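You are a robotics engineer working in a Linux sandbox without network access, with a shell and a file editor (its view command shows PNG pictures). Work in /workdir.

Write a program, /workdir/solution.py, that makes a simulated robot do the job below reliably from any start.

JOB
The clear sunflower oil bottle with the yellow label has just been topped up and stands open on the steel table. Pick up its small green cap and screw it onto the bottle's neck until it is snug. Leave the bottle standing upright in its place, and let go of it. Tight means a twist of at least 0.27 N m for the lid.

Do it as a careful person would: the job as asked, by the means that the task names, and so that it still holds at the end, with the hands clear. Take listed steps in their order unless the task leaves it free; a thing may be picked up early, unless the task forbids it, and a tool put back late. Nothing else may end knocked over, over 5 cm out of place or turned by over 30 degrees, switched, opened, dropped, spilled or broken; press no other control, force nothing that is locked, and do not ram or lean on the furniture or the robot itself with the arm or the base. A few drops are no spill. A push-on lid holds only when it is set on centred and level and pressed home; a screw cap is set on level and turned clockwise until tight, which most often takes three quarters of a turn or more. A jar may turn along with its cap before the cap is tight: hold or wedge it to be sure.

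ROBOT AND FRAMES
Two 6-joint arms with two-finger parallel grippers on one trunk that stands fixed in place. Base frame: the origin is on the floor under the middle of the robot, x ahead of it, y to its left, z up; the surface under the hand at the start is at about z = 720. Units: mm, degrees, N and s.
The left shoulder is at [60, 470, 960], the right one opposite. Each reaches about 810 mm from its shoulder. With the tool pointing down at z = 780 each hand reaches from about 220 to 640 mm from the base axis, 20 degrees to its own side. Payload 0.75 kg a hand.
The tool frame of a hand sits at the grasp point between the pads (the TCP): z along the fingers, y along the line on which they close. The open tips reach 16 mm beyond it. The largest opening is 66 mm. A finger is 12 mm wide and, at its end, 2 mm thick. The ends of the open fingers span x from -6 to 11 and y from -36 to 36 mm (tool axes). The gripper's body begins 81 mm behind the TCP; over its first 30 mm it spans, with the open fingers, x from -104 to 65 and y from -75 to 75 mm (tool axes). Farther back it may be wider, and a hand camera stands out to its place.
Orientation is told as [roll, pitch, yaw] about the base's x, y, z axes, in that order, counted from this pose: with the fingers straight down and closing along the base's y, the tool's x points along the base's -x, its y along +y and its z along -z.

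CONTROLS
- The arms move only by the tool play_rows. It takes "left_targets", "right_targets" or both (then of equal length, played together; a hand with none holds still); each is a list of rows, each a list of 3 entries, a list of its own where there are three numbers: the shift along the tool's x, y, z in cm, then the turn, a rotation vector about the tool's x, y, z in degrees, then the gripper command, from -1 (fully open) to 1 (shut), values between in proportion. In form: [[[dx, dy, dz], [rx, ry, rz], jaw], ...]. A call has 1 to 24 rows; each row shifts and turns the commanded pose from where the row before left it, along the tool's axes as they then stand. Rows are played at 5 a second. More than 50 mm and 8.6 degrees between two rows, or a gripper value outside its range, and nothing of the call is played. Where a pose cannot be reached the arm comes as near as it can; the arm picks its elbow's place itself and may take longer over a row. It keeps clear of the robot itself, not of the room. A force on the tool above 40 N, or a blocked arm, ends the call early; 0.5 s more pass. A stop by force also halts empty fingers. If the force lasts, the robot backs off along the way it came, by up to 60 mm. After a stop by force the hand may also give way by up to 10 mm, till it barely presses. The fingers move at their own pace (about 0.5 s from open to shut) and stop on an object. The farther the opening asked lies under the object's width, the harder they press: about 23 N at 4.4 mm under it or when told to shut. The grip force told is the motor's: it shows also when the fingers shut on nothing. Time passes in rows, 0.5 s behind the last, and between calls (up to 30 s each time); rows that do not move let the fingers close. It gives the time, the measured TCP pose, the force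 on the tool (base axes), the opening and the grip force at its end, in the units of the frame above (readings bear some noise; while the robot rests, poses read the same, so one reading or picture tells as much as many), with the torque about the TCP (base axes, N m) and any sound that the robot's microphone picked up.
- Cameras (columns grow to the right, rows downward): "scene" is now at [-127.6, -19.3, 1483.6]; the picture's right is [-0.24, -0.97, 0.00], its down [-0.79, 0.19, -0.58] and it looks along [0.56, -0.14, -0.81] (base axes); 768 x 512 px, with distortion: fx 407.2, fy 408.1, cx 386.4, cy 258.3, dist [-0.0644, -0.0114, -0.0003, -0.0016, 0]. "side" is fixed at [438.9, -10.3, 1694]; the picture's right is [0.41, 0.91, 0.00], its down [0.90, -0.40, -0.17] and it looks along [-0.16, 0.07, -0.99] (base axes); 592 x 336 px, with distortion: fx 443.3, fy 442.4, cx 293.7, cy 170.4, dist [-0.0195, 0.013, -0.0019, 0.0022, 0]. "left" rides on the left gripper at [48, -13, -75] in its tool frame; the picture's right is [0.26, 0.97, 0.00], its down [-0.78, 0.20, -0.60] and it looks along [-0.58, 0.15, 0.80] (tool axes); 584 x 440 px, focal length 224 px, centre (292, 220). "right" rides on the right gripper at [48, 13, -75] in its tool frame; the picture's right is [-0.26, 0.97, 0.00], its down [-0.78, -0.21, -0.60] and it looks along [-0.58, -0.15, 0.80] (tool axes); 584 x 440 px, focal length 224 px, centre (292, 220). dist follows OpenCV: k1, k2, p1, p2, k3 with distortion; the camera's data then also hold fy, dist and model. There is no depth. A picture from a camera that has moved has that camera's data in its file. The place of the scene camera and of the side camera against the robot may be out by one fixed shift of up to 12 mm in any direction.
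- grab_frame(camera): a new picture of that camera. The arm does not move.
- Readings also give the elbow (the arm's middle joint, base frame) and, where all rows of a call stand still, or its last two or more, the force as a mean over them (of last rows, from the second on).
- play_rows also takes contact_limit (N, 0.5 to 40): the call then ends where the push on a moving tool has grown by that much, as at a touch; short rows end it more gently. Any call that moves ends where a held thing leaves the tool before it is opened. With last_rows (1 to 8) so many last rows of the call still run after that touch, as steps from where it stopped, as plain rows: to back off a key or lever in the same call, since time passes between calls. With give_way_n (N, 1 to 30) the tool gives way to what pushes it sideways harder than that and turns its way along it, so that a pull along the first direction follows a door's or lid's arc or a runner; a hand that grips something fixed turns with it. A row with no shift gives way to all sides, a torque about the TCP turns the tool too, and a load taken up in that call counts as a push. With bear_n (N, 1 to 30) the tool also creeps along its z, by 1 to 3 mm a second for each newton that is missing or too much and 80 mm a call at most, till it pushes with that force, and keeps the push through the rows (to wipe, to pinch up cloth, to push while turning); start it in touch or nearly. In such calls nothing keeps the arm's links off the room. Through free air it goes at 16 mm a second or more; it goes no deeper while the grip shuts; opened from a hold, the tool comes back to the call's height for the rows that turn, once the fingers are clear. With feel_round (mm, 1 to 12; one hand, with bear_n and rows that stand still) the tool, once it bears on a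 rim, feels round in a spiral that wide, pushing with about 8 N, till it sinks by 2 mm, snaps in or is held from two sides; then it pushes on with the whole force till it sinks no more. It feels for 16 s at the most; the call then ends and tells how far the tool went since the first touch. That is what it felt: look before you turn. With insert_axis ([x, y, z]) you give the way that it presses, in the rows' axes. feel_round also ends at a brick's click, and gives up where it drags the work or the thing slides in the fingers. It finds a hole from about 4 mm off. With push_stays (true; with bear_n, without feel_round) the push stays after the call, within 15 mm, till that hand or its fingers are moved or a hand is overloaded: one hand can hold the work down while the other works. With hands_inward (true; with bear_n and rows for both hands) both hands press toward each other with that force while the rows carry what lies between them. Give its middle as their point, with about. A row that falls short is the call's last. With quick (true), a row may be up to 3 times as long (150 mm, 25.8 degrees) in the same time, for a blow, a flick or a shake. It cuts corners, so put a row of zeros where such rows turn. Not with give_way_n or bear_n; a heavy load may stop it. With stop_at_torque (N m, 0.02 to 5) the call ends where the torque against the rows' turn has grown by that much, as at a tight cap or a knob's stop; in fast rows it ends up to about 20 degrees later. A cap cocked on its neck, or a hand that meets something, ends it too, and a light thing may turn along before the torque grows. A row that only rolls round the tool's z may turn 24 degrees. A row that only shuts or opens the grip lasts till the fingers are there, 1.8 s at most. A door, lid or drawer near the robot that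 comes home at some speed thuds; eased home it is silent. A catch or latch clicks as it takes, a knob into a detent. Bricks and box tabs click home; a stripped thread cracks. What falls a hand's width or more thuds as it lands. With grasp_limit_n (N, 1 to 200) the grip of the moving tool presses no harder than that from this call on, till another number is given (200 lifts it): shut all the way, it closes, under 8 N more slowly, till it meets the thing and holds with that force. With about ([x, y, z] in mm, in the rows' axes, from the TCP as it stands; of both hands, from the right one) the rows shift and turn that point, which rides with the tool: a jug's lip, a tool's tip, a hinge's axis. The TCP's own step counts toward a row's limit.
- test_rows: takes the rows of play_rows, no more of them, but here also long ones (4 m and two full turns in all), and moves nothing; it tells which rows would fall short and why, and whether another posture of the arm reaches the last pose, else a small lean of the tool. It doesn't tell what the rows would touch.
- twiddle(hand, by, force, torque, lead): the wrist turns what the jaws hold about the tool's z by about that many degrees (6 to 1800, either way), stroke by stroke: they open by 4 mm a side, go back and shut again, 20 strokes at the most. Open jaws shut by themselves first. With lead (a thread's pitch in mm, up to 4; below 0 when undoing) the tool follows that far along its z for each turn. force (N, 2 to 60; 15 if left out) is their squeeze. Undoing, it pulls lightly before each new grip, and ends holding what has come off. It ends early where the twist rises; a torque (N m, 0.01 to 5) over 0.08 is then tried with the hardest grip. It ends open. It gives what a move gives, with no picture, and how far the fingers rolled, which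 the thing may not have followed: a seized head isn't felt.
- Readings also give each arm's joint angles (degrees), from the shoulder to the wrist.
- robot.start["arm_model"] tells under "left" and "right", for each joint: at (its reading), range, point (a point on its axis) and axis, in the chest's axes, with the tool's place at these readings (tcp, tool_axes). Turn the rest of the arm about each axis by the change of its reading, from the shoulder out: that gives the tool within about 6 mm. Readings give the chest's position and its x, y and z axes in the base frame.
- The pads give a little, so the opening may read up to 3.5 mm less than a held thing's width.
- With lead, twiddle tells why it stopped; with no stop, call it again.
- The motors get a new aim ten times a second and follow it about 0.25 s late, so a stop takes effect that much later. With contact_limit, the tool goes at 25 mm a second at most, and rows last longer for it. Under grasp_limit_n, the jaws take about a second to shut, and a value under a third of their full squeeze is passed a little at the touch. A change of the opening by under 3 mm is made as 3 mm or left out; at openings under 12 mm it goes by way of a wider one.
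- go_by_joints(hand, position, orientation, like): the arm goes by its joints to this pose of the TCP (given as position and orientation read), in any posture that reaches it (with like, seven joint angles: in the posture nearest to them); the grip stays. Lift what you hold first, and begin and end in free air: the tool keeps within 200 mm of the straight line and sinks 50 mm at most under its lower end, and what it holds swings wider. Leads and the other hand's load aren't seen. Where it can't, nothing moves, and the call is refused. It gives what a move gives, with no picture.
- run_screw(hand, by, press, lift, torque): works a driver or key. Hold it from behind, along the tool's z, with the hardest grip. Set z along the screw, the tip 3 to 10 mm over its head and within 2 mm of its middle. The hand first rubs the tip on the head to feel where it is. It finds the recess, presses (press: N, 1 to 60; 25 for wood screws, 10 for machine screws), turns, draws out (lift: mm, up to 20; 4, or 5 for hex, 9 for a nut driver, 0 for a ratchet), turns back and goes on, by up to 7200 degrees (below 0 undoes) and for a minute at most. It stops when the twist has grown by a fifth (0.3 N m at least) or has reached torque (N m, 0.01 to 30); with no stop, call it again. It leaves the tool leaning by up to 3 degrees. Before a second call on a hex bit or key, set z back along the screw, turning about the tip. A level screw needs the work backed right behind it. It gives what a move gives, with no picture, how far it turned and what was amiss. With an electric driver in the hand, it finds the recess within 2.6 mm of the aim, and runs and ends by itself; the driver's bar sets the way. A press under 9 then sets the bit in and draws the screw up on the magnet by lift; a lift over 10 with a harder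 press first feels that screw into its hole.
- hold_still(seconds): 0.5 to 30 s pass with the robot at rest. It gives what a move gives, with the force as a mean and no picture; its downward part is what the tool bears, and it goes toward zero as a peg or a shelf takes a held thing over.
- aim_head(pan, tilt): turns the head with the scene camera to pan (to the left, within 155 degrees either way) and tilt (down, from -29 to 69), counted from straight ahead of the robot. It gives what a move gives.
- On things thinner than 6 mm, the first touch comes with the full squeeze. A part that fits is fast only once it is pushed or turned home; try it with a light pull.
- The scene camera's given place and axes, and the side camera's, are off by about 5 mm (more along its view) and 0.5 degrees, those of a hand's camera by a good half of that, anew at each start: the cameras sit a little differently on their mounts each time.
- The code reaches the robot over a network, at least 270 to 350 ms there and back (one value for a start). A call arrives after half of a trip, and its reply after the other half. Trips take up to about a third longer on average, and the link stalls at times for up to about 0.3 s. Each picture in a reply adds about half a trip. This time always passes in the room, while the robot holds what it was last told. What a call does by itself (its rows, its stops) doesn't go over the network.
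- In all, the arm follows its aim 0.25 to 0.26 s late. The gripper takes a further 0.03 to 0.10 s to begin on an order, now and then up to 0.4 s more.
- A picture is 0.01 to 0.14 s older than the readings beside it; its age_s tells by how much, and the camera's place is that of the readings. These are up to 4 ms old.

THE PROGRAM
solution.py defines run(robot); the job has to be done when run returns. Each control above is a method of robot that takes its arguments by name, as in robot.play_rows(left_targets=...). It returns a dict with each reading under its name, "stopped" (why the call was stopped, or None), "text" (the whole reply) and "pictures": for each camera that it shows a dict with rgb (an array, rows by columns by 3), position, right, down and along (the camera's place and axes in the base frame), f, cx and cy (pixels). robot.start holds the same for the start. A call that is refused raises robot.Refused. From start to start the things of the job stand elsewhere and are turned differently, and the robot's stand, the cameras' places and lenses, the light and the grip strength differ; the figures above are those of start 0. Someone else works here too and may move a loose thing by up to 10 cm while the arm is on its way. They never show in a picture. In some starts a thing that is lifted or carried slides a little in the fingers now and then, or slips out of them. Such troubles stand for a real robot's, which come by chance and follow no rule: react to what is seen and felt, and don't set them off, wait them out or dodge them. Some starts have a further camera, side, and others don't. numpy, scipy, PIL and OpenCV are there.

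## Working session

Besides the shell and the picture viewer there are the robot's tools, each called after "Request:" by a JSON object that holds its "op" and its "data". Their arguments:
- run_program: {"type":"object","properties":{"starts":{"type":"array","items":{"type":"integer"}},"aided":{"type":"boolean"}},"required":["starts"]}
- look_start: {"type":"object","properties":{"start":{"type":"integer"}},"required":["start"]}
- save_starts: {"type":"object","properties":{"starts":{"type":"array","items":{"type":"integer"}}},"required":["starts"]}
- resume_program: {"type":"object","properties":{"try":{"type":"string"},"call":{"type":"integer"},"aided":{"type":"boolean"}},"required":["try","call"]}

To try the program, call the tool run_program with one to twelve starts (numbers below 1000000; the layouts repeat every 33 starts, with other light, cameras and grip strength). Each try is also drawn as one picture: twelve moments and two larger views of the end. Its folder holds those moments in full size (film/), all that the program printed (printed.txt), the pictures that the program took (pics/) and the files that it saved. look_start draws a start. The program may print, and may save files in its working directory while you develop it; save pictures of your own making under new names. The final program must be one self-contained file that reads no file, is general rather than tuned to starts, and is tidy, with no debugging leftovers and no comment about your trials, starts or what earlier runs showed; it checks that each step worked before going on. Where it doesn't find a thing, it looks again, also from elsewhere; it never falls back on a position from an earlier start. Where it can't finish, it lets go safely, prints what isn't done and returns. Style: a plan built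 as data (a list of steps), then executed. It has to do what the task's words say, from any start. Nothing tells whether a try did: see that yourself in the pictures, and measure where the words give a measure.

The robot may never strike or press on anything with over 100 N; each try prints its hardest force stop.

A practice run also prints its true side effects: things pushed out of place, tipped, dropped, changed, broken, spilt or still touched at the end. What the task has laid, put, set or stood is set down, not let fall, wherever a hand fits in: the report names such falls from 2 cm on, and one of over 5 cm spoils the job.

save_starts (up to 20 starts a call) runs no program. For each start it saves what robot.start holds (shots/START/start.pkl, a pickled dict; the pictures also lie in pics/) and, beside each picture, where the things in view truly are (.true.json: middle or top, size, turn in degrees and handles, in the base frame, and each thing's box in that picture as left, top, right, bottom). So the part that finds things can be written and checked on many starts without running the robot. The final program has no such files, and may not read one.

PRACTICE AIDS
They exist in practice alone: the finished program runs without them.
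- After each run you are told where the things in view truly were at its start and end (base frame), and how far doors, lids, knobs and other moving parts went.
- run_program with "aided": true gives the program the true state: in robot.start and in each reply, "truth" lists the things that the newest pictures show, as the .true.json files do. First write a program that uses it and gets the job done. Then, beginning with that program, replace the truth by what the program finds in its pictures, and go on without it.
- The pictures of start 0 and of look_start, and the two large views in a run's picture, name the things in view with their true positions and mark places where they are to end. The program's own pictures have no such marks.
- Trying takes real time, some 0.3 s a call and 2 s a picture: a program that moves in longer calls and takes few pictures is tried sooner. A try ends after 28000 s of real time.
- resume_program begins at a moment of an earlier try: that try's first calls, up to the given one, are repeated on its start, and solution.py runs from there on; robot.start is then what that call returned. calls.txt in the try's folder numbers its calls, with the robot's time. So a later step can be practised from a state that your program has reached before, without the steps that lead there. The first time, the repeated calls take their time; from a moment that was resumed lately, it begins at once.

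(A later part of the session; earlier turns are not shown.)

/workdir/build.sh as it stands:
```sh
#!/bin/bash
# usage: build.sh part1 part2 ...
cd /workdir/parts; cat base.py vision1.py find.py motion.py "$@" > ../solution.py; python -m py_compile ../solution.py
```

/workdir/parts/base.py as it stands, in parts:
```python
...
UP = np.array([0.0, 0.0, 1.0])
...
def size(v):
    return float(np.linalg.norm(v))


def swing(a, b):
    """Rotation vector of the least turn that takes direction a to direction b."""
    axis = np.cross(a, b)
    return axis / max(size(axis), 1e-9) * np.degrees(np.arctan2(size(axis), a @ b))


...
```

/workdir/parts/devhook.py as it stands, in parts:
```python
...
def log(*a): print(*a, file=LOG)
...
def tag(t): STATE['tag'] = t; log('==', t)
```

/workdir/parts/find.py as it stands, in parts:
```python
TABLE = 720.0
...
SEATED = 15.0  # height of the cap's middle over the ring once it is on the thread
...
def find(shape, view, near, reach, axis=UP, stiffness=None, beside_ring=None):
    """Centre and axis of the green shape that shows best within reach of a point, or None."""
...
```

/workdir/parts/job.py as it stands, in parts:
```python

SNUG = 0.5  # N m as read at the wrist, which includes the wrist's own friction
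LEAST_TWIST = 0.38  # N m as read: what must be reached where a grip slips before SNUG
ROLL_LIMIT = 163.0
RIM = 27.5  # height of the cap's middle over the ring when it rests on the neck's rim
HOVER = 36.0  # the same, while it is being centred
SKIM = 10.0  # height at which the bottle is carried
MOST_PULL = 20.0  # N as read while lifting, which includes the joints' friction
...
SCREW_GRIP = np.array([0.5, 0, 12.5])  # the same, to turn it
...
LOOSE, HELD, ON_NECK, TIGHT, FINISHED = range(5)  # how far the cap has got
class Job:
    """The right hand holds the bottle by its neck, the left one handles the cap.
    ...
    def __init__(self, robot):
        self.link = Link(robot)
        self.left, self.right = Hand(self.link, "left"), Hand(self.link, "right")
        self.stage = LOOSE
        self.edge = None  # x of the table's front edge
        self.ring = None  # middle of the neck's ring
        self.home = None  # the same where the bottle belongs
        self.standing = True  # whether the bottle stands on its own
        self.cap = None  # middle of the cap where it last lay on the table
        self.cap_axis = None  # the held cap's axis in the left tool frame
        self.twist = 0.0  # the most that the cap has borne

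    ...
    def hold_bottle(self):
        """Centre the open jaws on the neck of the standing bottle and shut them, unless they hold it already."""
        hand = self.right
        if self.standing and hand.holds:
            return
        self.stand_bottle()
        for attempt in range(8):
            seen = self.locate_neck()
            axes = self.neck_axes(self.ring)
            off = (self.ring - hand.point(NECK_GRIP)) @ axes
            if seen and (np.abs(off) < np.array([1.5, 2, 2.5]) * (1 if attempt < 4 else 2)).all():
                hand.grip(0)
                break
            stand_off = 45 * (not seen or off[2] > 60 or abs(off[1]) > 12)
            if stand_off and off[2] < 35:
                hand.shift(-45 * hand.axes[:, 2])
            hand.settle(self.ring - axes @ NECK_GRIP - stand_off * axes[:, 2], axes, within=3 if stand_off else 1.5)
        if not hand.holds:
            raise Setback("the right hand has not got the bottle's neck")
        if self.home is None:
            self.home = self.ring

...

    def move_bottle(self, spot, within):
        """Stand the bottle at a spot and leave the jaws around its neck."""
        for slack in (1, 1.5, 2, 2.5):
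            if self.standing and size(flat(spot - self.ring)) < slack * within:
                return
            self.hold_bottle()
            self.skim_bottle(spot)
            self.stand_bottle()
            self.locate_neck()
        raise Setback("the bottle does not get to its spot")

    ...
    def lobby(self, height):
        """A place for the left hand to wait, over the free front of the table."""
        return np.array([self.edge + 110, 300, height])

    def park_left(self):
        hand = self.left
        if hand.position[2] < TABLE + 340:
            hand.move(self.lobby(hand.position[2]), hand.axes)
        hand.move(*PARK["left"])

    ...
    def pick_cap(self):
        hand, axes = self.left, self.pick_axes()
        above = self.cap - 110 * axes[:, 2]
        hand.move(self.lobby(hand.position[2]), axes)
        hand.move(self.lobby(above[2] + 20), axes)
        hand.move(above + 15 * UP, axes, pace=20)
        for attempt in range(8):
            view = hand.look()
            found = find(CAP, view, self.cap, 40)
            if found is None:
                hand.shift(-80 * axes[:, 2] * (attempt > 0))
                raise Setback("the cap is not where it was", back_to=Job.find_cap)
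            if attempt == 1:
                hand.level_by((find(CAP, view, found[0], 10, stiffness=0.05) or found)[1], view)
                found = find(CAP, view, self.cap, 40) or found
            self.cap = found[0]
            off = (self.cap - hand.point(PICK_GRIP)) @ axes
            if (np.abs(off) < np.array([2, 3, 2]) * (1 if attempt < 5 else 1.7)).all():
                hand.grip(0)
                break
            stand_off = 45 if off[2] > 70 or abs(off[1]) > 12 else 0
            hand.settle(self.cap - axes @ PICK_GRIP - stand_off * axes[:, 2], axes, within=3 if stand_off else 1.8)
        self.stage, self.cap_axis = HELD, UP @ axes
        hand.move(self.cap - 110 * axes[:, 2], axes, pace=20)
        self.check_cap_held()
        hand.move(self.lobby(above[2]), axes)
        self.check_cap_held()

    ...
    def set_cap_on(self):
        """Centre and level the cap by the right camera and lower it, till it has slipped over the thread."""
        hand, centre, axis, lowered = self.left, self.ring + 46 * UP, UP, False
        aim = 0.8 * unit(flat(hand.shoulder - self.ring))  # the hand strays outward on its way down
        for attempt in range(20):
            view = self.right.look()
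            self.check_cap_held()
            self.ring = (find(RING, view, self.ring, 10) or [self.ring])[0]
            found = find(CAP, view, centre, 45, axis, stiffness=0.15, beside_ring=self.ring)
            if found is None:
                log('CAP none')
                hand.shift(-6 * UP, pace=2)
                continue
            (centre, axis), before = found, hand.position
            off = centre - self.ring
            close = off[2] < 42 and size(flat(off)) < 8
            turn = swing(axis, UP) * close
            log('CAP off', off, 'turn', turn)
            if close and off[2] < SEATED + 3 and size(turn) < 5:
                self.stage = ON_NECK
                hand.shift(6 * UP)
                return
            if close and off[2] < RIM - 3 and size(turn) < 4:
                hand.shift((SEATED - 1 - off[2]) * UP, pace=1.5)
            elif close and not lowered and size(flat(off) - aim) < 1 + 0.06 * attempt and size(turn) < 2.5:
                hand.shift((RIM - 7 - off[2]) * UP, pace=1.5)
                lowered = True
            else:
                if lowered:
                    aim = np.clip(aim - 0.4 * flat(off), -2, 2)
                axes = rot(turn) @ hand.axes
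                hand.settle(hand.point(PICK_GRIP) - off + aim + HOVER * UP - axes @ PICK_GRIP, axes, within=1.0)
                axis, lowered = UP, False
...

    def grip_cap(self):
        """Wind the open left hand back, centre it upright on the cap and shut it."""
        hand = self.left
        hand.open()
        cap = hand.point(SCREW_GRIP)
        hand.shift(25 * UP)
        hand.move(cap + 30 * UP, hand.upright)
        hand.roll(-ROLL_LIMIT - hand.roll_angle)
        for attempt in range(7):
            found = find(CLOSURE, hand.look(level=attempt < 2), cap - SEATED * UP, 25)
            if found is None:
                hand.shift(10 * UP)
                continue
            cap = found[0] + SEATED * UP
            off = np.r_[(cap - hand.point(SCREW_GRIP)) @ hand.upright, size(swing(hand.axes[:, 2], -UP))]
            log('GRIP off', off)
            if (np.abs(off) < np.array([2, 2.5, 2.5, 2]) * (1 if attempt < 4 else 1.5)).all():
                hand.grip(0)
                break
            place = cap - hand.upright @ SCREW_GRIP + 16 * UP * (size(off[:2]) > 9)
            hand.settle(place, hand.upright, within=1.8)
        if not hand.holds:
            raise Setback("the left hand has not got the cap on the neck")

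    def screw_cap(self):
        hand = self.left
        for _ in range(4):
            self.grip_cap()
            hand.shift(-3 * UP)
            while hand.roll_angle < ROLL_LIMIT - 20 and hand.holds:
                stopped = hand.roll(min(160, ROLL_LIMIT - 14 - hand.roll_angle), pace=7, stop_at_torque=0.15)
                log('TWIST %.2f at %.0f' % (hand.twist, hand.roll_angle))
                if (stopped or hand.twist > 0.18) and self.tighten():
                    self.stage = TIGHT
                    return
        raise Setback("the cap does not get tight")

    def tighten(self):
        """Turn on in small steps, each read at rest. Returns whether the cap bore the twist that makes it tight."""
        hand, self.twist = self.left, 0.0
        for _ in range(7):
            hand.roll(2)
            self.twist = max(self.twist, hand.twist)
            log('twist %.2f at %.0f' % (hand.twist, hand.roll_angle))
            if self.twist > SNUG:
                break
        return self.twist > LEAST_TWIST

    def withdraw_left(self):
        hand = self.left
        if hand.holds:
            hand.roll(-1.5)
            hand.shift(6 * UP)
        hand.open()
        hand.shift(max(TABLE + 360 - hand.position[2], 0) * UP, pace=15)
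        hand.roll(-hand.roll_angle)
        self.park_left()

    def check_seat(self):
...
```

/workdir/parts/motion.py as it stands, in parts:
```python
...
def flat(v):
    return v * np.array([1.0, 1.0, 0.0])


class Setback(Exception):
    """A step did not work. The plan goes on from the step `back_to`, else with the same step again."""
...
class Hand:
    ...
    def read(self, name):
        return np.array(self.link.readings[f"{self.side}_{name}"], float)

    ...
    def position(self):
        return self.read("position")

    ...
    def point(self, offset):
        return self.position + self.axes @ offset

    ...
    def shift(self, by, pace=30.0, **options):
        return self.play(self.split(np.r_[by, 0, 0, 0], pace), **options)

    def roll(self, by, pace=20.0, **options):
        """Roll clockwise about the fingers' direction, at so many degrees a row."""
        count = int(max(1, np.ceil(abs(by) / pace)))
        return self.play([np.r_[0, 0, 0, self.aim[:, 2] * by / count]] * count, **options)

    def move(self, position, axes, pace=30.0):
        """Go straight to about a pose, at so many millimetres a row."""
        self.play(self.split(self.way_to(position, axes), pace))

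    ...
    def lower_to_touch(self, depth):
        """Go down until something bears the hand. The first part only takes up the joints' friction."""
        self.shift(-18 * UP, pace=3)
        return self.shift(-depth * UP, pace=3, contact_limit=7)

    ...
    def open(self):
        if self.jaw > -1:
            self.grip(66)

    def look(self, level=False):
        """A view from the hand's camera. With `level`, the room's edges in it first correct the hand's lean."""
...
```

```bash
cd /workdir && cat parts/base.py parts/motion.py
```

```text
import warnings

import cv2
import numpy as np
from scipy.ndimage import gaussian_filter, map_coordinates
from scipy.optimize import least_squares
from scipy.spatial.transform import Rotation

warnings.filterwarnings("ignore", message="Gimbal lock")

UP = np.array([0.0, 0.0, 1.0])
FINGERS_DOWN = np.diag([-1.0, 1.0, -1.0])


def rot(vector):
    """Rotation matrix (or matrices) of a rotation vector in degrees."""
    return Rotation.from_rotvec(vector, degrees=True).as_matrix()


def rotvec(matrix):
    return Rotation.from_matrix(matrix).as_rotvec(degrees=True)


def unit(v):
    return v / np.linalg.norm(v, axis=-1, keepdims=True)


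def size(v):
    return float(np.linalg.norm(v))


def swing(a, b):
    """Rotation vector of the least turn that takes direction a to direction b."""
    axis = np.cross(a, b)
    return axis / max(size(axis), 1e-9) * np.degrees(np.arctan2(size(axis), a @ b))


def grid(reach, step, dims):
    ticks = np.arange(-reach, reach + step / 2, step)
    return np.stack(np.meshgrid(*[ticks] * dims), -1).reshape(-1, dims)




def sideways(bearing):
    """Tool axes with level fingers pointing along a bearing and the camera on top."""
    return rot([0, 0, bearing]) @ np.array([[0.0, 0, 1], [0, -1, 0], [1, 0, 0]])


def downward(bearing, tilt=0.0):
    """Tool axes with the fingers down, leaning toward a bearing, and the camera looking that way."""
    return rot([0, 0, bearing]) @ rot([0, -tilt, 0]) @ FINGERS_DOWN


def bearing_of(v):
    return float(np.degrees(np.arctan2(v[1], v[0])))


def flat(v):
    return v * np.array([1.0, 1.0, 0.0])


class Setback(Exception):
    """A step did not work. The plan goes on from the step `back_to`, else with the same step again."""

    def __init__(self, message, back_to=None):
        super().__init__(message)
        self.back_to = back_to


class Link:
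    """The robot and its newest readings."""

    def __init__(self, robot):
        self.robot, self.readings = robot, robot.start

    def call(self, control, **arguments):
        try:
            self.readings = getattr(self.robot, control)(**arguments)
        except self.robot.Refused as refusal:
            raise Setback(f"{control} was refused: {refusal}") from refusal
        return self.readings

    def picture(self, camera):
        return self.robot.grab_frame(camera=camera)["pictures"][camera]


class Hand:
    """One arm with its gripper and camera. `lean` turns the axes as read into the true ones."""

    JOINTS = [0, 1, 3, 4, 5, 6]
    RUN_UP = np.array([0.8, 3.0, 1.4, 1.4, -1.4, 1.2])  # degrees: a little over each joint's dead band
    EASE = [0.25, 0.22, 0.19, 0.13, 0.10, 0.06, 0.03, 0.02]
    STILL = np.zeros(6)

    def __init__(self, link, side):
        self.link, self.side = link, side
        self.model = {key: np.array(value) for key, value in link.robot.start["arm_model"][side].items()}
        self.chest = np.array(link.robot.start["chest position"])
        self.shoulder = self.chest + self.model["point"][1]
        self.lean, self.mount, self.jaw = np.eye(3), None, -1.0
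        self.aim = self.read_axes

    def read(self, name):
        return np.array(self.link.readings[f"{self.side}_{name}"], float)

    @property
    def position(self):
        return self.read("position")

    @property
    def read_axes(self):
        return Rotation.from_euler("xyz", self.read("orientation"), degrees=True).as_matrix() @ FINGERS_DOWN

    @property
    def axes(self):
        return self.lean @ self.read_axes

    @property
    def upright(self):
        """The nearest axes with the fingers straight down."""
        return rot(swing(self.axes[:, 2], -UP)) @ self.axes

    @property
    def gap(self):
        return float(self.read("finger_gap"))

    @property
    def holds(self):
        """Whether the jaws are shut on something as wide as the cap or the neck."""
        return self.jaw > 0.9 and 24 < self.gap < 44

    @property
    def pull(self):
        """Upward force that the motors put on the tool."""
        return float(-self.read("force")[2])

    @property
    def twist(self):
        """Torque against a clockwise roll."""
        return float(-self.read("wrist_torque") @ self.read_axes[:, 2])

    @property
    def roll_angle(self):
        """The last joint's angle, growing with a clockwise roll."""
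        sense = np.sign(self.model["axis"][6] @ self.model["tool_axes"][2])
        return float(sense * self.read("joint angles")[6])

    def point(self, offset):
        return self.position + self.axes @ offset

    def jacobian(self):
        """Shift and turn of the TCP for one degree of each joint."""
        angles = self.read("joint angles") - self.model["at"]
        turn, shift, columns = np.eye(3), self.chest, []
        for i in self.JOINTS:
            axis, point = turn @ unit(self.model["axis"][i]), turn @ self.model["point"][i] + shift
            columns.append(np.r_[np.radians(np.cross(axis, self.position - point)), axis])
            step = rot(axis * angles[i])
            turn, shift = step @ turn, step @ (shift - point) + point
        return np.array(columns).T

    def play(self, steps, **options):
        """Play steps, each a shift and a turn in base axes. Returns whether a limit in the options ended them."""
        for first in range(0, len(steps), 24):
            rows = []
            for step in steps[first:first + 24]:
                rows.append([(step[:3] @ self.aim / 10).tolist(), (step[3:] @ self.aim).tolist(), self.jaw])
                self.aim = rot(step[3:]) @ self.aim
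            stopped = self.link.call("play_rows", **{f"{self.side}_targets": rows}, **options)["stopped"]
            if stopped or size(rotvec(self.aim @ self.read_axes.T)) > 9:
                self.aim = self.read_axes
            if stopped and options:
                return True
            if stopped:
                raise Setback(stopped)
        return False

    def way_to(self, position, axes):
        return np.r_[position - self.position, rotvec(self.lean.T @ axes @ self.read_axes.T)]

    @staticmethod
    def split(way, pace=30.0):
        count = int(max(1, np.ceil(size(way[:3]) / pace), np.ceil(size(way[3:]) / 8)))
        return [way / count] * count

    def shift(self, by, pace=30.0, **options):
        return self.play(self.split(np.r_[by, 0, 0, 0], pace), **options)

    def roll(self, by, pace=20.0, **options):
        """Roll clockwise about the fingers' direction, at so many degrees a row."""
        count = int(max(1, np.ceil(abs(by) / pace)))
        return self.play([np.r_[0, 0, 0, self.aim[:, 2] * by / count]] * count, **options)

    def move(self, position, axes, pace=30.0):
        """Go straight to about a pose, at so many millimetres a row."""
        self.play(self.split(self.way_to(position, axes), pace))

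    def settle(self, position, axes, within=1.2):
        """Go exactly to a pose. Each joint takes a short run-up that lifts the hand and lowers it again,
        so that the joint's friction always ends on the same side."""
        for _ in range(5):
            run_up = self.jacobian() @ self.RUN_UP
            steps = self.split(self.way_to(position, axes) - run_up, 20)
            self.play(steps + [self.STILL] + [run_up * share for share in self.EASE])
            way = self.way_to(position, axes)
            if size(way[:3] * [1, 1, 0.7]) < within and size(way[3:]) < 0.7 * within:
                return

    def lower_to_touch(self, depth):
        """Go down until something bears the hand. The first part only takes up the joints' friction."""
        self.shift(-18 * UP, pace=3)
        return self.shift(-depth * UP, pace=3, contact_limit=7)

    def swing_to(self, position, axes, posture):
        """Go to a pose by the joints, in the posture nearest to the given one."""
        angles = Rotation.from_matrix(self.lean.T @ axes @ FINGERS_DOWN).as_euler("xyz", degrees=True)
        stopped = self.link.call("go_by_joints", hand=self.side, position=position.tolist(),
                                 orientation=angles.tolist(), like=posture)["stopped"]
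        self.aim = self.read_axes if stopped else self.lean.T @ axes
        if stopped:
            raise Setback(stopped)

    def grip(self, opening):
        """Set the jaws to an opening in millimetres; 0 is the full grip."""
        self.jaw = float(np.clip(1 - opening / 33, -1, 1))
        self.play([self.STILL] * 3)

    def open(self):
        if self.jaw > -1:
            self.grip(66)

    def look(self, level=False):
        """A view from the hand's camera. With `level`, the room's edges in it first correct the hand's lean."""
        picture = self.link.picture(self.side)
        place = (picture["position"] - self.position) @ self.read_axes
        view = View(picture, place, self.read_axes.T @ np.array([picture[k] for k in ("right", "down", "along")]).T)
        if self.mount is None and self.gap > 60:
            self.mount = mount_shift(view, self.gap)
        view.position = self.point(place if self.mount is None else place + self.mount)
        view.axes = self.axes @ view.axes
        up = true_up(view) if level else None
        if up is not None:
            self.level_by(up, view)
        return view

    def level_by(self, up, view):
        """Take in that the direction `up` in a view of this hand is the true vertical, if that is believable."""
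        turn = rot(swing(up, UP))
        if size(rotvec(turn @ self.lean)) < 10:
            self.lean = turn @ self.lean
            view.position, view.axes = self.position + turn @ (view.position - self.position), turn @ view.axes
```

```bash
cd /workdir && cat parts/vision1.py parts/find.py
```

```text
def sample(image, uv):
    """Values of an image at pixel coordinates, whose origin is the corner of the first pixel."""
    if image.ndim == 3:
        return np.stack([sample(image[..., i], uv) for i in range(3)], -1)
    return map_coordinates(image, [uv[..., 1] - 0.5, uv[..., 0] - 0.5], order=1, mode="nearest")


class View:
    """A white-balanced picture with its camera's place and axes in some frame."""

    def __init__(self, picture, position=None, axes=None):
        rgb = picture["rgb"].astype(np.float32)
        light = rgb.mean(2)
        plain = (np.ptp(rgb, axis=2) < 0.25 * light) & (light > 50) & (rgb.max(2) < 245)
        cast = np.median(rgb[plain] / light[plain][:, None], axis=0) if plain.sum() > 500 else np.ones(3)
        self.rgb = (rgb / cast).astype(np.float32)
        self.grey = self.rgb.mean(2)
        red, green, blue = np.moveaxis(cv2.GaussianBlur(self.rgb, (0, 0), 0.7), 2, 0)
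        self.green = (green - np.maximum(red, blue)) / (green + 20)
        self.amber = (red - blue) / (red + 30) * (red > 0.95 * green)
        self.position = np.array(picture["position"] if position is None else position, float)
        self.axes = np.array([picture[k] for k in ("right", "down", "along")]).T if axes is None else axes
        self.focal = np.array([picture["f"], picture.get("fy", picture["f"])])
        self.centre = np.array([picture["cx"], picture["cy"]])
        self.dist = np.array(picture.get("dist", np.zeros(5)), float)

    def _distort(self, xy):
        if not self.dist.any():
            return xy
        k1, k2, p1, p2, k3 = self.dist
        x, y = xy[..., 0], xy[..., 1]
        r = np.minimum(x * x + y * y, 2.0)
        gain = 1 + r * (k1 + r * (k2 + r * k3))
        return np.stack([x * gain + 2 * p1 * x * y + p2 * (r + 2 * x * x),
                         y * gain + 2 * p2 * x * y + p1 * (r + 2 * y * y)], -1)

    def project(self, points):
        local = (points - self.position) @ self.axes
        return self._distort(local[..., :2] / np.maximum(local[..., 2:], 1.0)) * self.focal + self.centre

    def ray(self, uv):
        seen = (np.asarray(uv, float) - self.centre) / self.focal
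        xy = seen
        for _ in range(8):
            xy = xy + seen - self._distort(xy)
        return np.concatenate([xy, np.ones_like(xy[..., :1])], -1) @ self.axes.T

    def inside(self, uv, margin=2):
        return ((uv > margin) & (uv < np.array(self.grey.shape[::-1]) - margin)).all(-1)


def finger_edges(half_gap):
    """Points on the outline of both fingertips and the outline's direction there, in the tool frame."""
    points, along = [], []
    for side in (-1, 1):
        for x in np.linspace(0.4, 5.8, 8):
            points.append([x, side * half_gap, 16])
            along.append([1, 0, 0])
        for back in np.linspace(2, 26, 14):
            points.append([-1.6 - 0.358 * back, side * (half_gap + 0.097 * back), 16 - back])
            along.append([-0.358, 0.097 * side, -1])
        for back in np.linspace(2, 22, 12):
            points.append([8.2 + 0.178 * back, side * (half_gap + 2 + 0.519 * back), 16 - back])
            along.append([0.178, 0.519 * side, -1])
    return np.array(points), np.array(along, float)


def mount_shift(view, gap):
    """How far a hand camera (view in the tool frame) truly sits from its given place, or None."""
    points, along = finger_edges(gap / 2)
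    uv = view.project(points)
    tangent = unit(view.project(points + 0.1 * along) - uv)
    normal = np.c_[tangent[:, 1], -tangent[:, 0]]
    flesh = np.c_[np.full(len(points), 2.0), np.sign(points[:, 1]) * (gap / 2 + 3), points[:, 2] - 3]
    normal *= np.sign(((uv - view.project(flesh)) * normal).sum(1))[:, None]
    shade = np.log(gaussian_filter(view.grey, 0.6) + 25)
    shifts = grid(10, 1.0, 3)
    tried = view.project(points - shifts[:, None])
    contrast = np.clip(sample(shade, tried + 2 * normal) - sample(shade, tried - 2 * normal), -0.5, 0.5)
    shift = shifts[contrast.sum(1).argmax()]
    steps = np.arange(-3, 3.01, 0.25)
    for _ in range(3):
        uv = view.project(points - shift)
        profile = sample(view.grey, uv[:, None] + steps[:, None] * normal[:, None])
        rise = np.clip(np.diff(profile, axis=1), 0, None) ** 3
        edge = uv + normal * ((rise * (steps[1:] - 0.125)).sum(1) / (rise.sum(1) + 1e-6))[:, None]
        clear = profile[:, -3:].mean(1) > 1.5 * profile[:, :3].mean(1) + 5
        if clear.sum() < 30:
            return None
        fit = least_squares(lambda s: ((view.project(points - s) - edge) * normal).sum(1)[clear], shift,
                            loss="soft_l1", f_scale=0.3)
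        shift = fit.x
    return shift if np.median(np.abs(fit.fun)) < 0.5 else None


def true_up(view):
    """The vertical, from the upright and level edges of the room in a view that looks across it, or None."""
    grey = (255 * np.clip(view.grey / 255, 0, 1) ** 0.7).astype(np.uint8)
    lines = cv2.createLineSegmentDetector(cv2.LSD_REFINE_STD).detect(grey)[0]
    if lines is None:
        return None
    ends = lines.reshape(-1, 2, 2) + 0.5
    length = np.linalg.norm(ends[:, 0] - ends[:, 1], axis=1)
    ends, length = ends[length > 14], length[length > 14]
    rays = view.ray(ends) @ view.axes
    middle = rays.mean(1)

    def misses(turns):
        """Pixels by which each line's end misses the way to each of the three vanishing points."""
        directions = np.swapaxes(view.axes.T @ rot(turns), 1, 2)
        normal = np.cross(middle, directions[:, :, None])
        return (normal * rays[:, 0]).sum(-1) / np.hypot(normal[..., 0], normal[..., 1]) * view.focal[0]

    def best(turns, slack):
        spread = np.hypot(0.25, length / 2 * np.radians(slack))
        votes = np.sqrt(length) * np.exp(-0.5 * (np.abs(misses(turns)).min(1) / spread) ** 2)
        return turns[votes.sum(1).argmax()]

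    turn = best(best(grid(10.5, 1.5, 3), 1.2) + grid(2, 0.5, 3), 0.5)
    weight = np.minimum(np.sqrt(length / 40), 1.5)
    for _ in range(3):
        miss = np.abs(misses([turn])[0])
        family = miss.argmin(0)
        used = np.flatnonzero(miss.min(0) < np.hypot(0.5, length / 2 * np.radians(0.8)))
        fit = least_squares(lambda t: np.r_[misses([t])[0][family[used], used] * weight[used], t / 40], turn,
                            loss="soft_l1", f_scale=0.2)
        turn = fit.x
    doubt = 0.2 * np.sqrt(np.diag(np.linalg.inv(fit.jac.T @ fit.jac)))[:2].max()
    if doubt > 0.4 or length[used][family[used] == 2].sum() < 200:
        return None
    return rot(turn) @ UP


def green_patches(view, least, faint=0.09):
    """Masks of the green patches that have a strongly green core of at least so many pixels."""
    count, labels = cv2.connectedComponents((view.green > faint).astype(np.uint8), connectivity=4)
    core = np.bincount(labels[view.green > 0.2], minlength=count)
    return [labels == i for i in range(1, count) if core[i] >= least]


def outline(view, patch):
    """Sub-pixel points along the outline of a green patch."""
    contour = max(cv2.findContours(patch.astype(np.uint8), cv2.RETR_EXTERNAL, cv2.CHAIN_APPROX_NONE)[0], key=len)
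    points = contour[:, 0] + 0.5
    smooth = gaussian_filter(points, (2, 0), mode="wrap")
    tangent = unit(np.roll(smooth, -1, 0) - np.roll(smooth, 1, 0) + 1e-6)
    normal = np.c_[-tangent[:, 1], tangent[:, 0]]
    steps = np.arange(-2.5, 3.51, 0.25)
    colours = sample(view.rgb, smooth[:, None] + steps[:, None] * normal[:, None])
    inner, outer = colours[:, :3].mean(1), colours[:, -3:].mean(1)
    change = inner - outer
    share = ((colours - outer[:, None]) * change[:, None]).sum(2) / ((change ** 2).sum(1)[:, None] + 1e-6)
    edge = smooth + normal * (steps[0] - 0.125 + 0.25 * np.clip(share, 0, 1).sum(1))[:, None]
    return edge[view.inside(edge, 4)]


def circles(centre, axis, profile, count=72):
    """Points on the circles of a body of revolution, given as (radius, height) pairs."""
    first = unit(np.cross(axis, [0.36, 0.8, 0.48]))
    angle = np.linspace(0, 2 * np.pi, count, endpoint=False)[:, None]
    rim = np.cos(angle) * first + np.sin(angle) * np.cross(axis, first)
    return np.concatenate([centre + r * rim + h * axis for r, h in profile])


BEARINGS = np.c_[np.cos(np.radians(np.arange(0, 360, 3))), np.sin(np.radians(np.arange(0, 360, 3)))]


class Shape:
    """A convex body of revolution, as (radius, height) pairs about its middle, maybe with a hole in its top.

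    `faint` is the least green that belongs to it, `fussy` how much green beyond its outline counts against a fit."""

    def __init__(self, profile, faint=0.09, fussy=0.5, hole=None):
        self.profile, self.faint, self.fussy, self.hole = profile, faint, fussy, hole
        self.radius = max(r for r, _ in profile)

    def width(self, view, centre):
        """About how many pixels wide the body shows."""
        return 2 * self.radius * view.focal[0] / size(centre - view.position)

    def misses(self, view, edge, centre, axis):
        """Signed pixel distances of points from the outline; negative inside."""
        def beyond(profile):
            support = (view.project(circles(centre, axis, profile)) @ BEARINGS.T).max(0)
            return (edge @ BEARINGS.T - support).max(1)

        outer = beyond(self.profile)
        return outer if self.hole is None else np.maximum(outer, -beyond([self.hole]))

    def guess(self, view, edge, axis):
        """A first place for the body, from its width across the axis."""
        rays = unit(view.ray(edge))
        sight = unit(rays.mean(0))
        across = unit(np.cross(sight, axis) + 1e-3 * view.axes[:, 0])
        offsets = rays @ across
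        half = np.ptp(offsets) / 2
        middle = unit(sight + across * (offsets.min() + half))
        return view.position + middle * self.radius / half

    def fit(self, view, edge, centre, axis, stiffness, scales):
        """Fit to outline points, some of which may belong to what hides the body.

        The axis stays as given unless a stiffness (pixels per degree) lets it lean.
        Returns the centre, the axis and the points' signed distances."""
        first = unit(np.cross(axis, [0.36, 0.8, 0.48]))
        leans = np.array([first, np.cross(axis, first)])

        def pose(x):
            return centre + x[:3], axis if stiffness is None else rot(x[3:] @ leans) @ axis

        x = np.zeros(3 if stiffness is None else 5)
        for scale in scales:
            miss = self.misses(view, edge, *pose(x))
            weight = 1 / (1 + (miss / np.where(miss < 0, scale, 2 * scale)) ** 2)
            x = least_squares(lambda p: np.r_[weight * self.misses(view, edge, *pose(p)), p[:3] / 50,
                                              p[3:] * (stiffness or 0)], x, max_nfev=8).x
        return (*pose(x), self.misses(view, edge, *pose(x)))




TABLE = 720.0
RING_HEIGHT = 252.0  # of the green tamper ring, over the bottle's foot
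SEATED = 15.0  # height of the cap's middle over the ring once it is on the thread

CAP = Shape([(17.9, -9), (17.72, 6.57), (16.95, 8.27), (15.15, 9)])
RING = Shape([(17.9, -1.75), (17.9, 1.75)], faint=0.14, fussy=0.15, hole=(16.6, 1.75))
CLOSURE = Shape(RING.profile + [(r, h + SEATED) for r, h in CAP.profile])


def find(shape, view, near, reach, axis=UP, stiffness=None, beside_ring=None):
    """Centre and axis of the green shape that shows best within reach of a point, or None."""
    edges = [outline(view, patch) for patch in green_patches(view, 12, shape.faint)]
    if beside_ring is not None:
        edges = [edge[RING.misses(view, edge, beside_ring, UP) > 3] for edge in edges]
    edges = [edge for edge in edges if len(edge) >= 15]
    leeway = np.array([reach, reach, min(reach, 45)])
    starts = [(near, (8.0, 3.0)), (near, (2.0,))]
    for edge in edges:
        guess = shape.guess(view, edge, axis)
        if (np.abs(guess - near) < leeway + 0.2 * size(guess - view.position)).all():
            starts.append((guess, (8.0, 3.0)))
    best, most = None, 1.0
    for start, coarse in starts:
        close = [e for e in edges if np.median(shape.misses(view, e, start, axis)) < 0.2 * shape.width(view, start)]
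        for points in [np.concatenate(close), max(close, key=len)] if len(close) > 1 else close:
            centre, fitted_axis, miss = shape.fit(view, points, start, axis, stiffness, coarse + (1.2, 0.7, 0.7))
            score = ((np.abs(miss) < 0.8).sum() - shape.fussy * (miss > 3).sum()) / shape.width(view, centre)
            if score > most and (np.abs(centre - near) < leeway).all():
                best, most = (centre, fitted_axis), score
    find.score = most
    return best


def spot_bottle(view):
    """Foot of the upright bottle, from the outline of its amber oil in a view from afar, or None."""
    feet = np.c_[grid(450, 6, 2) + [450, 0], np.full(151 ** 2, TABLE)]
    feet = feet[view.inside(view.project(feet), 10)]
    away = unit((feet - view.position) * [1, 1, 0])[:, None]
    across = np.cross(UP, away)
    amber = np.clip(view.amber / 0.35, 0, 1)

    def share(places):
        far, side, high = np.array(places, float).T[:, :, None]
        return sample(amber, view.project(feet[:, None] + far * away + side * across + high * UP)).mean(1)

    surface = share([(a, b, 130) for a in (-25, 0, 25) for b in (-25, 0, 25)])
    base = share([(-33, b, h) for b in (-18, 0, 18) for h in (8, 18)])
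    around = share([(0, b, h) for b in (-54, 54) for h in (30, 80, 130)]
                   + [(a, b, h) for a, h in ((-56, 0), (56, 140)) for b in (-15, 0, 15)])
    score = (surface + base) / 2 - around
    good = score > score.max() - 0.08
    return feet[good].mean(0) if score.max() > 0.55 and np.ptp(feet[good], axis=0).max() < 80 else None


def spot_caps(view):
    """Places on the table where a green patch of the cap's size shows, the likeliest first."""
    found = []
    for patch in green_patches(view, 8, CAP.faint):
        ray = view.ray(np.argwhere(patch).mean(0)[::-1] + 0.5)
        if ray[2] > -0.2:
            continue
        centre = view.position + ray * (TABLE + 9 - view.position[2]) / ray[2]
        whole = cv2.contourArea(cv2.convexHull(view.project(circles(centre, UP, CAP.profile)).astype(np.float32)))
        share = patch.sum() / whole
        if 0.4 < share < 1.6:
            found.append((abs(share - 1), centre))
    return [centre for _, centre in sorted(found, key=lambda item: item[0])]


def spot_table_edge(view, before):
    """x of the table's front edge: the last long step from dark to steel short of x = before, or None."""
    xs, ys = np.arange(120.0, before, 3), np.arange(-250.0, 300, 10)
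    points = np.stack(np.broadcast_arrays(xs[:, None], ys, TABLE), -1)
    shade = np.log(sample(view.grey, view.project(points)) + 10)
    step = np.median(shade[6:] - shade[:-6], axis=1)
    strong = np.flatnonzero(step > max(0.15, 0.5 * step.max()))
    return float(xs[strong[-1]] + 3) if len(strong) else None
```

```bash
cd /workdir && cat parts/devhook.py parts/exp10.py parts/exp11.py lg.sh sm.sh stats.py showp.py dev.py; ls; ls runs | tail -40
```

```text
import pickle, time
np.set_printoptions(precision=1, suppress=True, linewidth=200)
LOG = open('log.txt', 'w', buffering=1)
def log(*a): print(*a, file=LOG)
HANDS = {}
STATE = dict(n=0, calls=0, truth=None, tag='')
def brief(r, side):
    g = lambda k: np.array(r.get(side + '_' + k))
    return '%s p%s F%s T%s gap %s/%s q%s' % (side[0], g('position'), g('force'), np.array2string(g('wrist_torque'), precision=2), g('finger_gap'), g('grasp_force'), g('joint angles'))
_real_call = Link.call
def _call(self, control, **arguments):
    r = _real_call(self, control, **arguments)
    STATE['calls'] += 1
    sides = [s for s in ('left', 'right') if s + '_targets' in arguments or arguments.get('hand') == s]
    opts = {k: (len(v) if k.endswith('targets') else v) for k, v in arguments.items() if k not in ('position', 'orientation', 'like')}
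    known = {'time_s', 'stopped', 'text', 'pictures', 'truth', 'chest position', 'chest axes', 'head pan, tilt'}
    extra = ''
    log(' #%d t%.1f' % (STATE['calls'], r['time_s']), control.replace('play_rows','pr'), ' '.join('%s=%s'%(k.replace('_targets','').replace('grasp_limit_n','gl'),v) for k,v in opts.items()), *[brief(r, s) for s in sides], r['stopped'] or '', extra or '')
    notes = [l for l in r['text'].split('\n') if l and not l.startswith(('left_', 'right_', 'time_s', 'chest', 'head pan', 'left joints allow', 'right joints allow'))]
    if notes: log('      TEXT', ' | '.join(notes)[:600])
    return r
def _picture(self, camera):
    g = self.robot.grab_frame(camera=camera); p = g['pictures'][camera]
    STATE['n'] += 1; STATE['calls'] += 1; STATE['truth'] = g.get('truth')
    h = HANDS.get(camera)
    name = 's%02d_%s_%s.pkl' % (STATE['n'], camera, STATE['tag'])
    pickle.dump(dict(pic=p, cam=camera, truth=g.get('truth'), lean=h and h.lean, mount=h and h.mount,
                     read={k: v for k, v in self.readings.items() if k not in ('pictures', 'text', 'arm_model')}), open(name, 'wb'))
    log(' #%d' % STATE['calls'], name, [(t['name'][:3], t['centre'], t['yaw'], t['tilt']) for t in g.get('truth') or [] if t['name'] in ('lid', 'sunflower oil bottle')])
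    return p
Link.call, Link.picture = _call, _picture
_hand_init = Hand.__init__
def _init(self, link, side):
    _hand_init(self, link, side); HANDS[side] = self
Hand.__init__ = _init
def tag(t): STATE['tag'] = t; log('==', t)

_tighten = Job.tighten
def tighten(self):
    ok = _tighten(self)
    hand = self.left
    for press in (0, 15, 15):
        hand.roll(-2)
        self.right.shift(-press * UP, pace=5)
        log('NOTE press', press, 'pull %.1f' % self.right.pull)
        self.right.look()
        for _ in range(6):
            hand.roll(2)
            log('twist %.2f at %.0f' % (hand.twist, hand.roll_angle))
        self.right.look()
    return ok
Job.tighten = tighten

def set_cap_on(self):
    hand = self.left; rng = np.random.default_rng(1)
    st = dict(c=self.ring + 46 * UP, p=hand.position)
    def see(label):
        view = self.right.look()
        self.ring = (find(RING, view, self.ring, 10) or [self.ring])[0]
        f = find(CAP, view, st['c'] + hand.position - st['p'], 45, UP, stiffness=0.15, beside_ring=self.ring)
        if f is None:
            log('NOTE none'); return st['c'] + hand.position - st['p'] - self.ring, np.zeros(3)
        st['c'], st['p'] = f[0], hand.position
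        off = f[0] - self.ring; turn = swing(f[1], UP) * (off[2] < 42 and size(flat(off)) < 8)
        if label: log('NOTE', label, off, turn[:2], 'F', hand.read('force'))
        return off, turn
    off, turn = see('')
    for k in range(6):
        a = k * 2.4; aim = 2.0 * np.array([np.cos(a), np.sin(a), 0])
        for _ in range(4):
            axes = rot(turn) @ hand.axes
            hand.settle(hand.point(PICK_GRIP) - off + aim + HOVER * UP - axes @ PICK_GRIP, axes, within=1.5)
            off, turn = see('')
            if size(flat(off) - aim) < 1.5 and size(turn) < 2.5 and off[2] < 42: break
        hand.shift((RIM - 4 - off[2]) * UP, pace=1.5)
        off, turn = see('landed')
        t0 = self.link.readings['time_s']
        hand.play([hand.STILL] * 2, bear_n=(5, 8)[k % 2], feel_round=(3, 3, 5)[k % 3], insert_axis=(-UP @ hand.axes).tolist())
        log('NOTE felt %.1f s' % (self.link.readings['time_s'] - t0), self.link.readings['stopped'])
        off, turn = see('after')
        hand.shift((HOVER + 3 - off[2]) * UP, pace=4)
        off, turn = see('lifted')
    raise SystemExit
_run = run
PLAN[9] = (PLAN[9][0], set_cap_on, PLAN[9][2])
def run(robot):
    try: _run(robot)
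    except SystemExit: pass
#!/bin/bash
# compact log: lg.sh run [from-pattern] [to-pattern]
f=$1/log.txt
if [ -n "$2" ]; then sed -n "/$2/,/${3:-ZZZZ}/p" $f; else cat $f; fi | sed -E 's/ q\[[^]]*\]//; s/  +/ /g; s/\[ /[/g' | cut -c1-${W:-170}
#!/bin/bash
# summary of runs: sm.sh runs/018_*
for r in "$@"; do echo "### $r"; grep -E "^(==|CAP|GRIP|TWIST|twist|SEAT|SETB|CARRY|NOTE)" $r/log.txt | grep -vE "${X:-^CARRY}" | tr '\n' ';' | sed -E 's/  +/ /g; s/\[ /[/g; s/== [a-z_]+;(==)/\1/g; s/== [a-z_]+;(==)/\1/g; s/== [a-z_]+;(==)/\1/g; s/;==/\n==/g; s/ lean \[[^]]*\]//g; s/;twist//g; s/array//g; s/ -?0\. \]/]/g'; echo; done
import re,sys,numpy as np
np.set_printoptions(precision=1,suppress=True,linewidth=200)
for run in sys.argv[1:]:
    T=[];tw=[];grip=None;sb=[]
    for l in open(run+'/log.txt'):
        m=re.search(r's\d+_(\w+?)_(\w+)\.pkl (\[.*\])',l)
        if m: T.append((m[2],{t[0]:t for t in eval(m[3])}))
        if l.startswith('twist'): tw.append(float(l.split()[1]))
        if l.startswith('SETBACK'): sb.append(l[8:48].strip())
        m=re.search(r' r p.*gap 3\S+/(\S+)',l)
        if m and not grip: grip=m[1]
    both=[(n,t) for n,t in T if len(t)==2]
    on=[t for n,t in both if n=='set_cap_on']; end=[t for n,t in both if n in('check_seat','put_bottle_back')]
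    rel=lambda t:t['lid'][2]-t['sun'][2]
    turned=(rel(on[-1])-rel(end[0]))%360 if on and end else None
    slip=(end[0]['sun'][2]-on[-1]['sun'][2]+180)%360-180 if on and end else None
    lids=[np.array(t['lid'][1]) for n,t in T if 'lid' in t and t['lid'][1][2]<745]; suns=[(n,np.array(t['sun'][1]),t['sun'][2]) for n,t in T if 'sun' in t]
    pre=[s for n,s,y in suns if n in('find_bottle','reach_for_bottle','grip_neck','hold_bottle')]
    lm=max(np.linalg.norm(a-lids[0]) for a in lids); 
    first=[]
    for n,s,y in suns:
        if n in('find_bottle','reach_for_bottle','grip_neck','hold_bottle','find_cap'): first.append((s,y))
        else: break
    bm=np.linalg.norm(first[-1][0]-first[0][0])
    print(run[5:],'grip',grip,'turned',turned,'slip',slip,'tw',max(tw) if tw else None,len(tw),'lidmoved %.0f botmoved %.0f'%(lm,bm),'home %.0f yaw %.0f'%(np.linalg.norm(suns[-1][1]-first[-1][0]),(suns[-1][2]-first[-1][1]+180)%360-180),'maxtilt',max(t['sun'][3] for n,t in T if 'sun' in t),sb)
import pickle,sys,cv2,glob
from montage import montage
out,cols,w=sys.argv[1],int(sys.argv[2]),int(sys.argv[3])
ims=[]
for f in sys.argv[4:]:
    i=pickle.load(open(f,'rb'))['pic']['rgb'][...,::-1].copy(); cv2.putText(i,f[5:-4],(3,15),0,0.5,(0,255,255),1); ims.append(i)
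cv2.imwrite(out,montage(ims,cols,w))
import pickle,glob,sys,time
exec(''.join(open('/workdir/parts/%s.py'%p).read() for p in ('base','vision1','find','motion')))
from montage import montage
np.set_printoptions(precision=1,suppress=True,linewidth=170)
def R_of(rpy): return Rotation.from_euler('xyz',rpy,degrees=True).as_matrix()@FINGERS_DOWN
def load(f):
    d=pickle.load(open(f,'rb')); return d
def toolview(d):
    h=d['cam']; r=d['read']; p=d['pic']; R=R_of(r[h+'_orientation']); t=np.array(r[h+'_position'])
    return View(p,R.T@(p['position']-t),R.T@np.array([p['right'],p['down'],p['along']]).T),t,R
def zoom(view,pts,extra=(),pad=15,W=450):
    lo=np.maximum(pts.min(0)-pad,0).astype(int); n=int((pts.max(0)+pad-lo).max()); k=W/n
    M=np.array([[k,0,-k*(lo[0]-.5)-.5],[0,k,-k*(lo[1]-.5)-.5]])
    im=cv2.warpAffine((255*np.clip(view.rgb/255,0,1)**.7).astype(np.uint8)[...,::-1].copy(),M,(W,W),flags=cv2.INTER_CUBIC)
    for P,c in [(pts,(0,255,255))]+list(extra):
        for q in P: cv2.circle(im,tuple(((q-lo)*k).astype(int).tolist()),1,c,-1)
    return im
def worldview(d):
    v,t,R=toolview(d); A=d['lean']@R
    v.position=t+A@(v.position+(0 if d['mount'] is None else d['mount'])); v.axes=A@v.axes
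    return v,t,A
def truth(d,n):
    for t in d['truth'] or []:
        if t['name'].startswith(n): return np.array(t['centre'],float)
def hull(v,shape,c,a): return cv2.convexHull(v.project(circles(c,a,shape.profile)).astype(np.float32))[:,0]
__pycache__
an1.py
build.sh
bundle.py
camerr.py
capcal.py
crop.py
dev.py
fing.py
fing2.py
fing3.py
head.py
jt.py
kin.py
lg.sh
manh.py
montage.py
ortho.py
parts
pics
ringcal.py
runs
shots
showp.py
sm.sh
solution.py
start0
stats.py
summ.py
t_fit.py
t_high.py
t_ring.py
t_survey.py
viz
014_start9
015_start15
015_start17
015_start18
015_start19
015_start21
015_start22
015_start24
015_start25
015_start26
015_start28
015_start29
015_start31
016_start0
016_start3
016_start5
017_start0
017_start14
017_start5
018_start1
018_start10
018_start11
018_start12
018_start13
018_start2
018_start3
018_start4
018_start6
018_start7
018_start8
018_start9
019_start0
019_start11
019_start12
019_start19
019_start21
019_start4
020_start12
020_start4
020_start6
```

```bash
cd /workdir && cp parts/job.py parts/job_v2.py && python - <<'EOF'
import re
s=open('parts/job.py').read()
def rep(a,b):
    global s
    assert s.count(a)==1,(s.count(a),a)
    s=s.replace(a,b)
rep("SNUG = 0.5  #","SNUG = 0.6  #")
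rep("SKIM = 10.0 ","PRESS = 15.0  # how far the right hand's command lies below the neck while the cap is turned\nSKIM = 10.0 ")
rep("""        self.cap = None  # middle""","""        self.pressed = 0.0  # how far the right hand presses the bottle down
        self.cap = None  # middle""")
rep("""        self.twist = 0.0  # the most""","""        self.crooked = False  # whether the cap has to be backed off before it is turned on
        self.twist = 0.0  # the most""")
rep("""        hand = self.right
        if not self.standing:
""","""        hand = self.right
        self.press_bottle(0)
        if not self.standing:
""")
rep("""    def move_bottle(self, spot, within):""",'''    def press_bottle(self, depth):
        """Bear down on the held bottle, so that the table helps to keep it from turning; 0 eases off."""
        if depth != self.pressed:
            by, self.pressed = self.pressed - depth, depth
            self.right.shift(by * UP, pace=5)

    def move_bottle(self, spot, within):''')
rep("for attempt in range(20):\n            view = self.right.look()","for attempt in range(40):\n            view = self.right.look()")
rep("""            if found is None:
                log('CAP none')
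                hand.shift(-6 * UP, pace=2)
                continue
            (centre, axis), before = found, hand.position
            off = centre - self.ring
            close = off[2] < 42 and size(flat(off)) < 8
""","""            (centre, axis), before = found or (centre, UP), hand.position
            off = centre - self.ring
            close = found is not None and off[2] < 42 and size(flat(off)) < 8
""")
rep("log('CAP off', off, 'turn', turn)","log('CAP off', off, 'turn', turn, '' if found else 'none')")
rep("""            if close and off[2] < RIM - 3 and size(turn) < 4:""","""            if found is None:
                hand.shift((HOVER + 2 + 3 * (attempt % 3) - off[2]) * UP, pace=2)
                lowered = False
            elif close and off[2] < RIM - 3 and size(turn) < 4:""")
rep("1 + 0.06 * attempt","min(1 + 0.06 * attempt, 2)")
a=s.index("    def screw_cap(self):"); b=s.index("    def withdraw_left(self):")
s=s[:a]+'''    def screw_cap(self):
        hand = self.left
        self.hold_bottle()
        self.press_bottle(PRESS)
        if self.crooked:
            self.grip_cap(ROLL_LIMIT)
            hand.roll(-ROLL_LIMIT - hand.roll_angle, pace=7)
            self.crooked = False
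        for _ in range(4):
            self.grip_cap(-ROLL_LIMIT)
            hand.shift(-3 * UP)
            while hand.roll_angle < ROLL_LIMIT - 24 and hand.holds:
                stopped = hand.roll(min(160, ROLL_LIMIT - 18 - hand.roll_angle), pace=7, stop_at_torque=0.15)
                log('TWIST %.2f at %.0f' % (hand.twist, hand.roll_angle))
                if (stopped or hand.twist > 0.18) and self.tighten():
                    self.stage = TIGHT
                    return
        raise Setback("the cap does not get tight")

    def tighten(self):
        """Turn on in small steps, each read at rest, till the twist is snug or grows no more.

        Returns whether the cap bore the twist that makes it tight."""
        hand, twists = self.left, []
        while hand.roll_angle < ROLL_LIMIT + 2 and len(twists) < 14:
            hand.roll(2)
            twists.append(hand.twist)
            log('twist %.2f at %.0f' % (hand.twist, hand.roll_angle))
            if twists[-1] > SNUG or len(twists) - np.argmax(twists) > 4:
                break
        self.twist = max(twists, default=0.0)
        return self.twist > LEAST_TWIST

'''+s[b:]
rep('''    def grip_cap(self):
        """Wind the open left hand back, centre it upright on the cap and shut it."""''','''    def grip_cap(self, roll_angle):
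        """Wind the open left hand to a roll angle, centre it upright on the cap and shut it."""''')
rep("""        cap = hand.point(SCREW_GRIP)
        hand.shift(25 * UP)
        hand.move(cap + 30 * UP, hand.upright)
        hand.roll(-ROLL_LIMIT - hand.roll_angle)
""","""        cap = hand.point(SCREW_GRIP)
        hand.shift(25 * UP)
        hand.move(cap + 30 * UP, hand.upright)
        hand.roll(roll_angle - hand.roll_angle)
""")
a=s.index("    def withdraw_left(self):")
s=s[:a]+'''    def let_go_of_cap(self):
        """Ease the twist and the push, then open the left hand."""
        hand = self.left
        if hand.holds:
            hand.roll(-1.5)
            hand.shift(6 * UP)
        hand.open()

    def check_seat(self):
        """Make sure that the cap sits level and right down at the ring."""
        for _ in range(3):
            view = self.right.look()
            self.ring = (find(RING, view, self.ring, 5) or [self.ring])[0] if False else self.ring
            found = find(CAP, view, self.ring + SEATED * UP, 15, stiffness=0.15, beside_ring=self.ring)
            log('SEAT', found and (found[0] - self.ring, swing(found[1], UP)))
            return

    def withdraw_left(self):
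        hand = self.left
        hand.shift(max(TABLE + 360 - hand.position[2], 0) * UP, pace=15)
        hand.roll(-hand.roll_angle)
        self.park_left()

    def lay_cap_down(self):
        """Stand the held cap on the free front of the table."""
        hand = self.left
        if self.stage == HELD and hand.holds:
            hand.shift(max(TABLE + 350 - hand.position[2], 0) * UP, pace=15)
            hand.move(self.lobby(hand.position[2]), hand.axes)
            hand.move(self.lobby(TABLE + 60), hand.axes, pace=20)
            hand.lower_to_touch(50)
            self.stage = LOOSE


# Each step: its name, what it does, and the cap's stage from which on it is no longer needed.
PLAN = [
    ("move the hands out of the view", Job.clear_the_view, FINISHED),
    ("find the bottle", Job.find_bottle, FINISHED),
    ("reach for the bottle", Job.reach_for_bottle, FINISHED),
    ("take the bottle by its neck", Job.hold_bottle, FINISHED),
    ("find the cap", Job.find_cap, HELD),
    ("make room to reach the cap", Job.make_room, HELD),
    ("pick up the cap", Job.pick_cap, HELD),
    ("stand the bottle between the hands", Job.bring_bottle, ON_NECK),
    ("bring the cap over the neck", Job.bring_cap, ON_NECK),
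    ("set the cap on the neck", Job.set_cap_on, ON_NECK),
    ("screw the cap tight", Job.screw_cap, TIGHT),
    ("let go of the cap", Job.let_go_of_cap, FINISHED),
    ("take the left hand away", Job.withdraw_left, FINISHED),
    ("check the cap's seat", Job.check_seat, FINISHED),
    ("put the bottle back in its place", Job.put_bottle_back, FINISHED),
    ("let go of the bottle", Job.withdraw_right, FINISHED),
]


def run(robot):
    job, actions = Job(robot), [action for _, action, _ in PLAN]
    index, setbacks = 0, 0
    while index < len(PLAN):
        name, action, until = PLAN[index]
        tag(action.__name__)
        try:
            if job.stage < until:
                action(job)
            index += 1
        except Setback as setback:
            print(f"{name}: {setback}")
            log('SETBACK', setback)
            setbacks += 1
            if setbacks > 6:
                print("Not done: " + "; ".join(name for name, _, _ in PLAN[index:]))
                return
            index = actions.index(setback.back_to or action)
    print(f"Done: the cap took {job.twist:.2f} N m.")
'''
open('parts/job.py','w').write(s)
EOF
./build.sh devhook.py job.py && echo built; grep -h SEAT runs/018_*/log.txt runs/019_*/log.txt runs/017_*/log.txt | sed -E 's/array//g; s/  +/ /g'
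```

```text
built
SEAT (([-1.1, 0.4, 13.2]), ([ 0.1, -0.6, 0. ]))
SEAT (([-0.7, 1.3, 13.5]), ([ 0. , -0.2, 0. ]))
SEAT (([ 1. , 2.3, 13.7]), ([-0.8, -0.6, 0. ]))
SEAT (([-1.4, 0.3, 13.2]), ([-0.6, 0. , 0. ]))
SEAT (([-1.9, -0.2, 14.1]), ([ 0.2, 0.2, -0. ]))
SEAT (([-1.6, 0. , 14.2]), ([-0.3, -0.5, 0. ]))
SEAT (([-1.7, 0.1, 13. ]), ([-0.5, -0.2, 0. ]))
SEAT (([ 0.9, -0.4, 13. ]), ([ 0.4, -0.1, 0. ]))
SEAT (([-0.8, 0.2, 13.9]), ([-0.1, -0.6, 0. ]))
SEAT (([-1.3, -0. , 13.3]), ([ 0.2, 0. , -0. ]))
SEAT (([-0.9, -0. , 13.9]), ([-0.2, -0.7, 0. ]))
SEAT (([-6.2, 3. , 13.4]), ([-1.2, 1.1, 0. ]))
SEAT (([-1.5, 1.5, 13.5]), ([ 0.1, 0.2, -0. ]))
SEAT (([ 0.3, 1. , 13.3]), ([ 0.2, -0.1, 0. ]))
SEAT (([ 2.9, 0.7, 12.8]), ([ 0.1, 0.1, -0. ]))
SEAT (([ 0.3, 1.8, 12.7]), ([ 0.1, 0.1, -0. ]))
SEAT (([ 3.4, 2.2, 12.5]), ([ 0.5, -0.3, 0. ]))
SEAT (([ 0.5, 1.9, 13.4]), ([ 0.3, 0. , -0. ]))
SEAT (([-1.9, 0.9, 13.5]), ([-0.1, -0.2, 0. ]))
SEAT (([-0. , -0. , 13.6]), ([ 0.4, -0.9, 0. ]))
```

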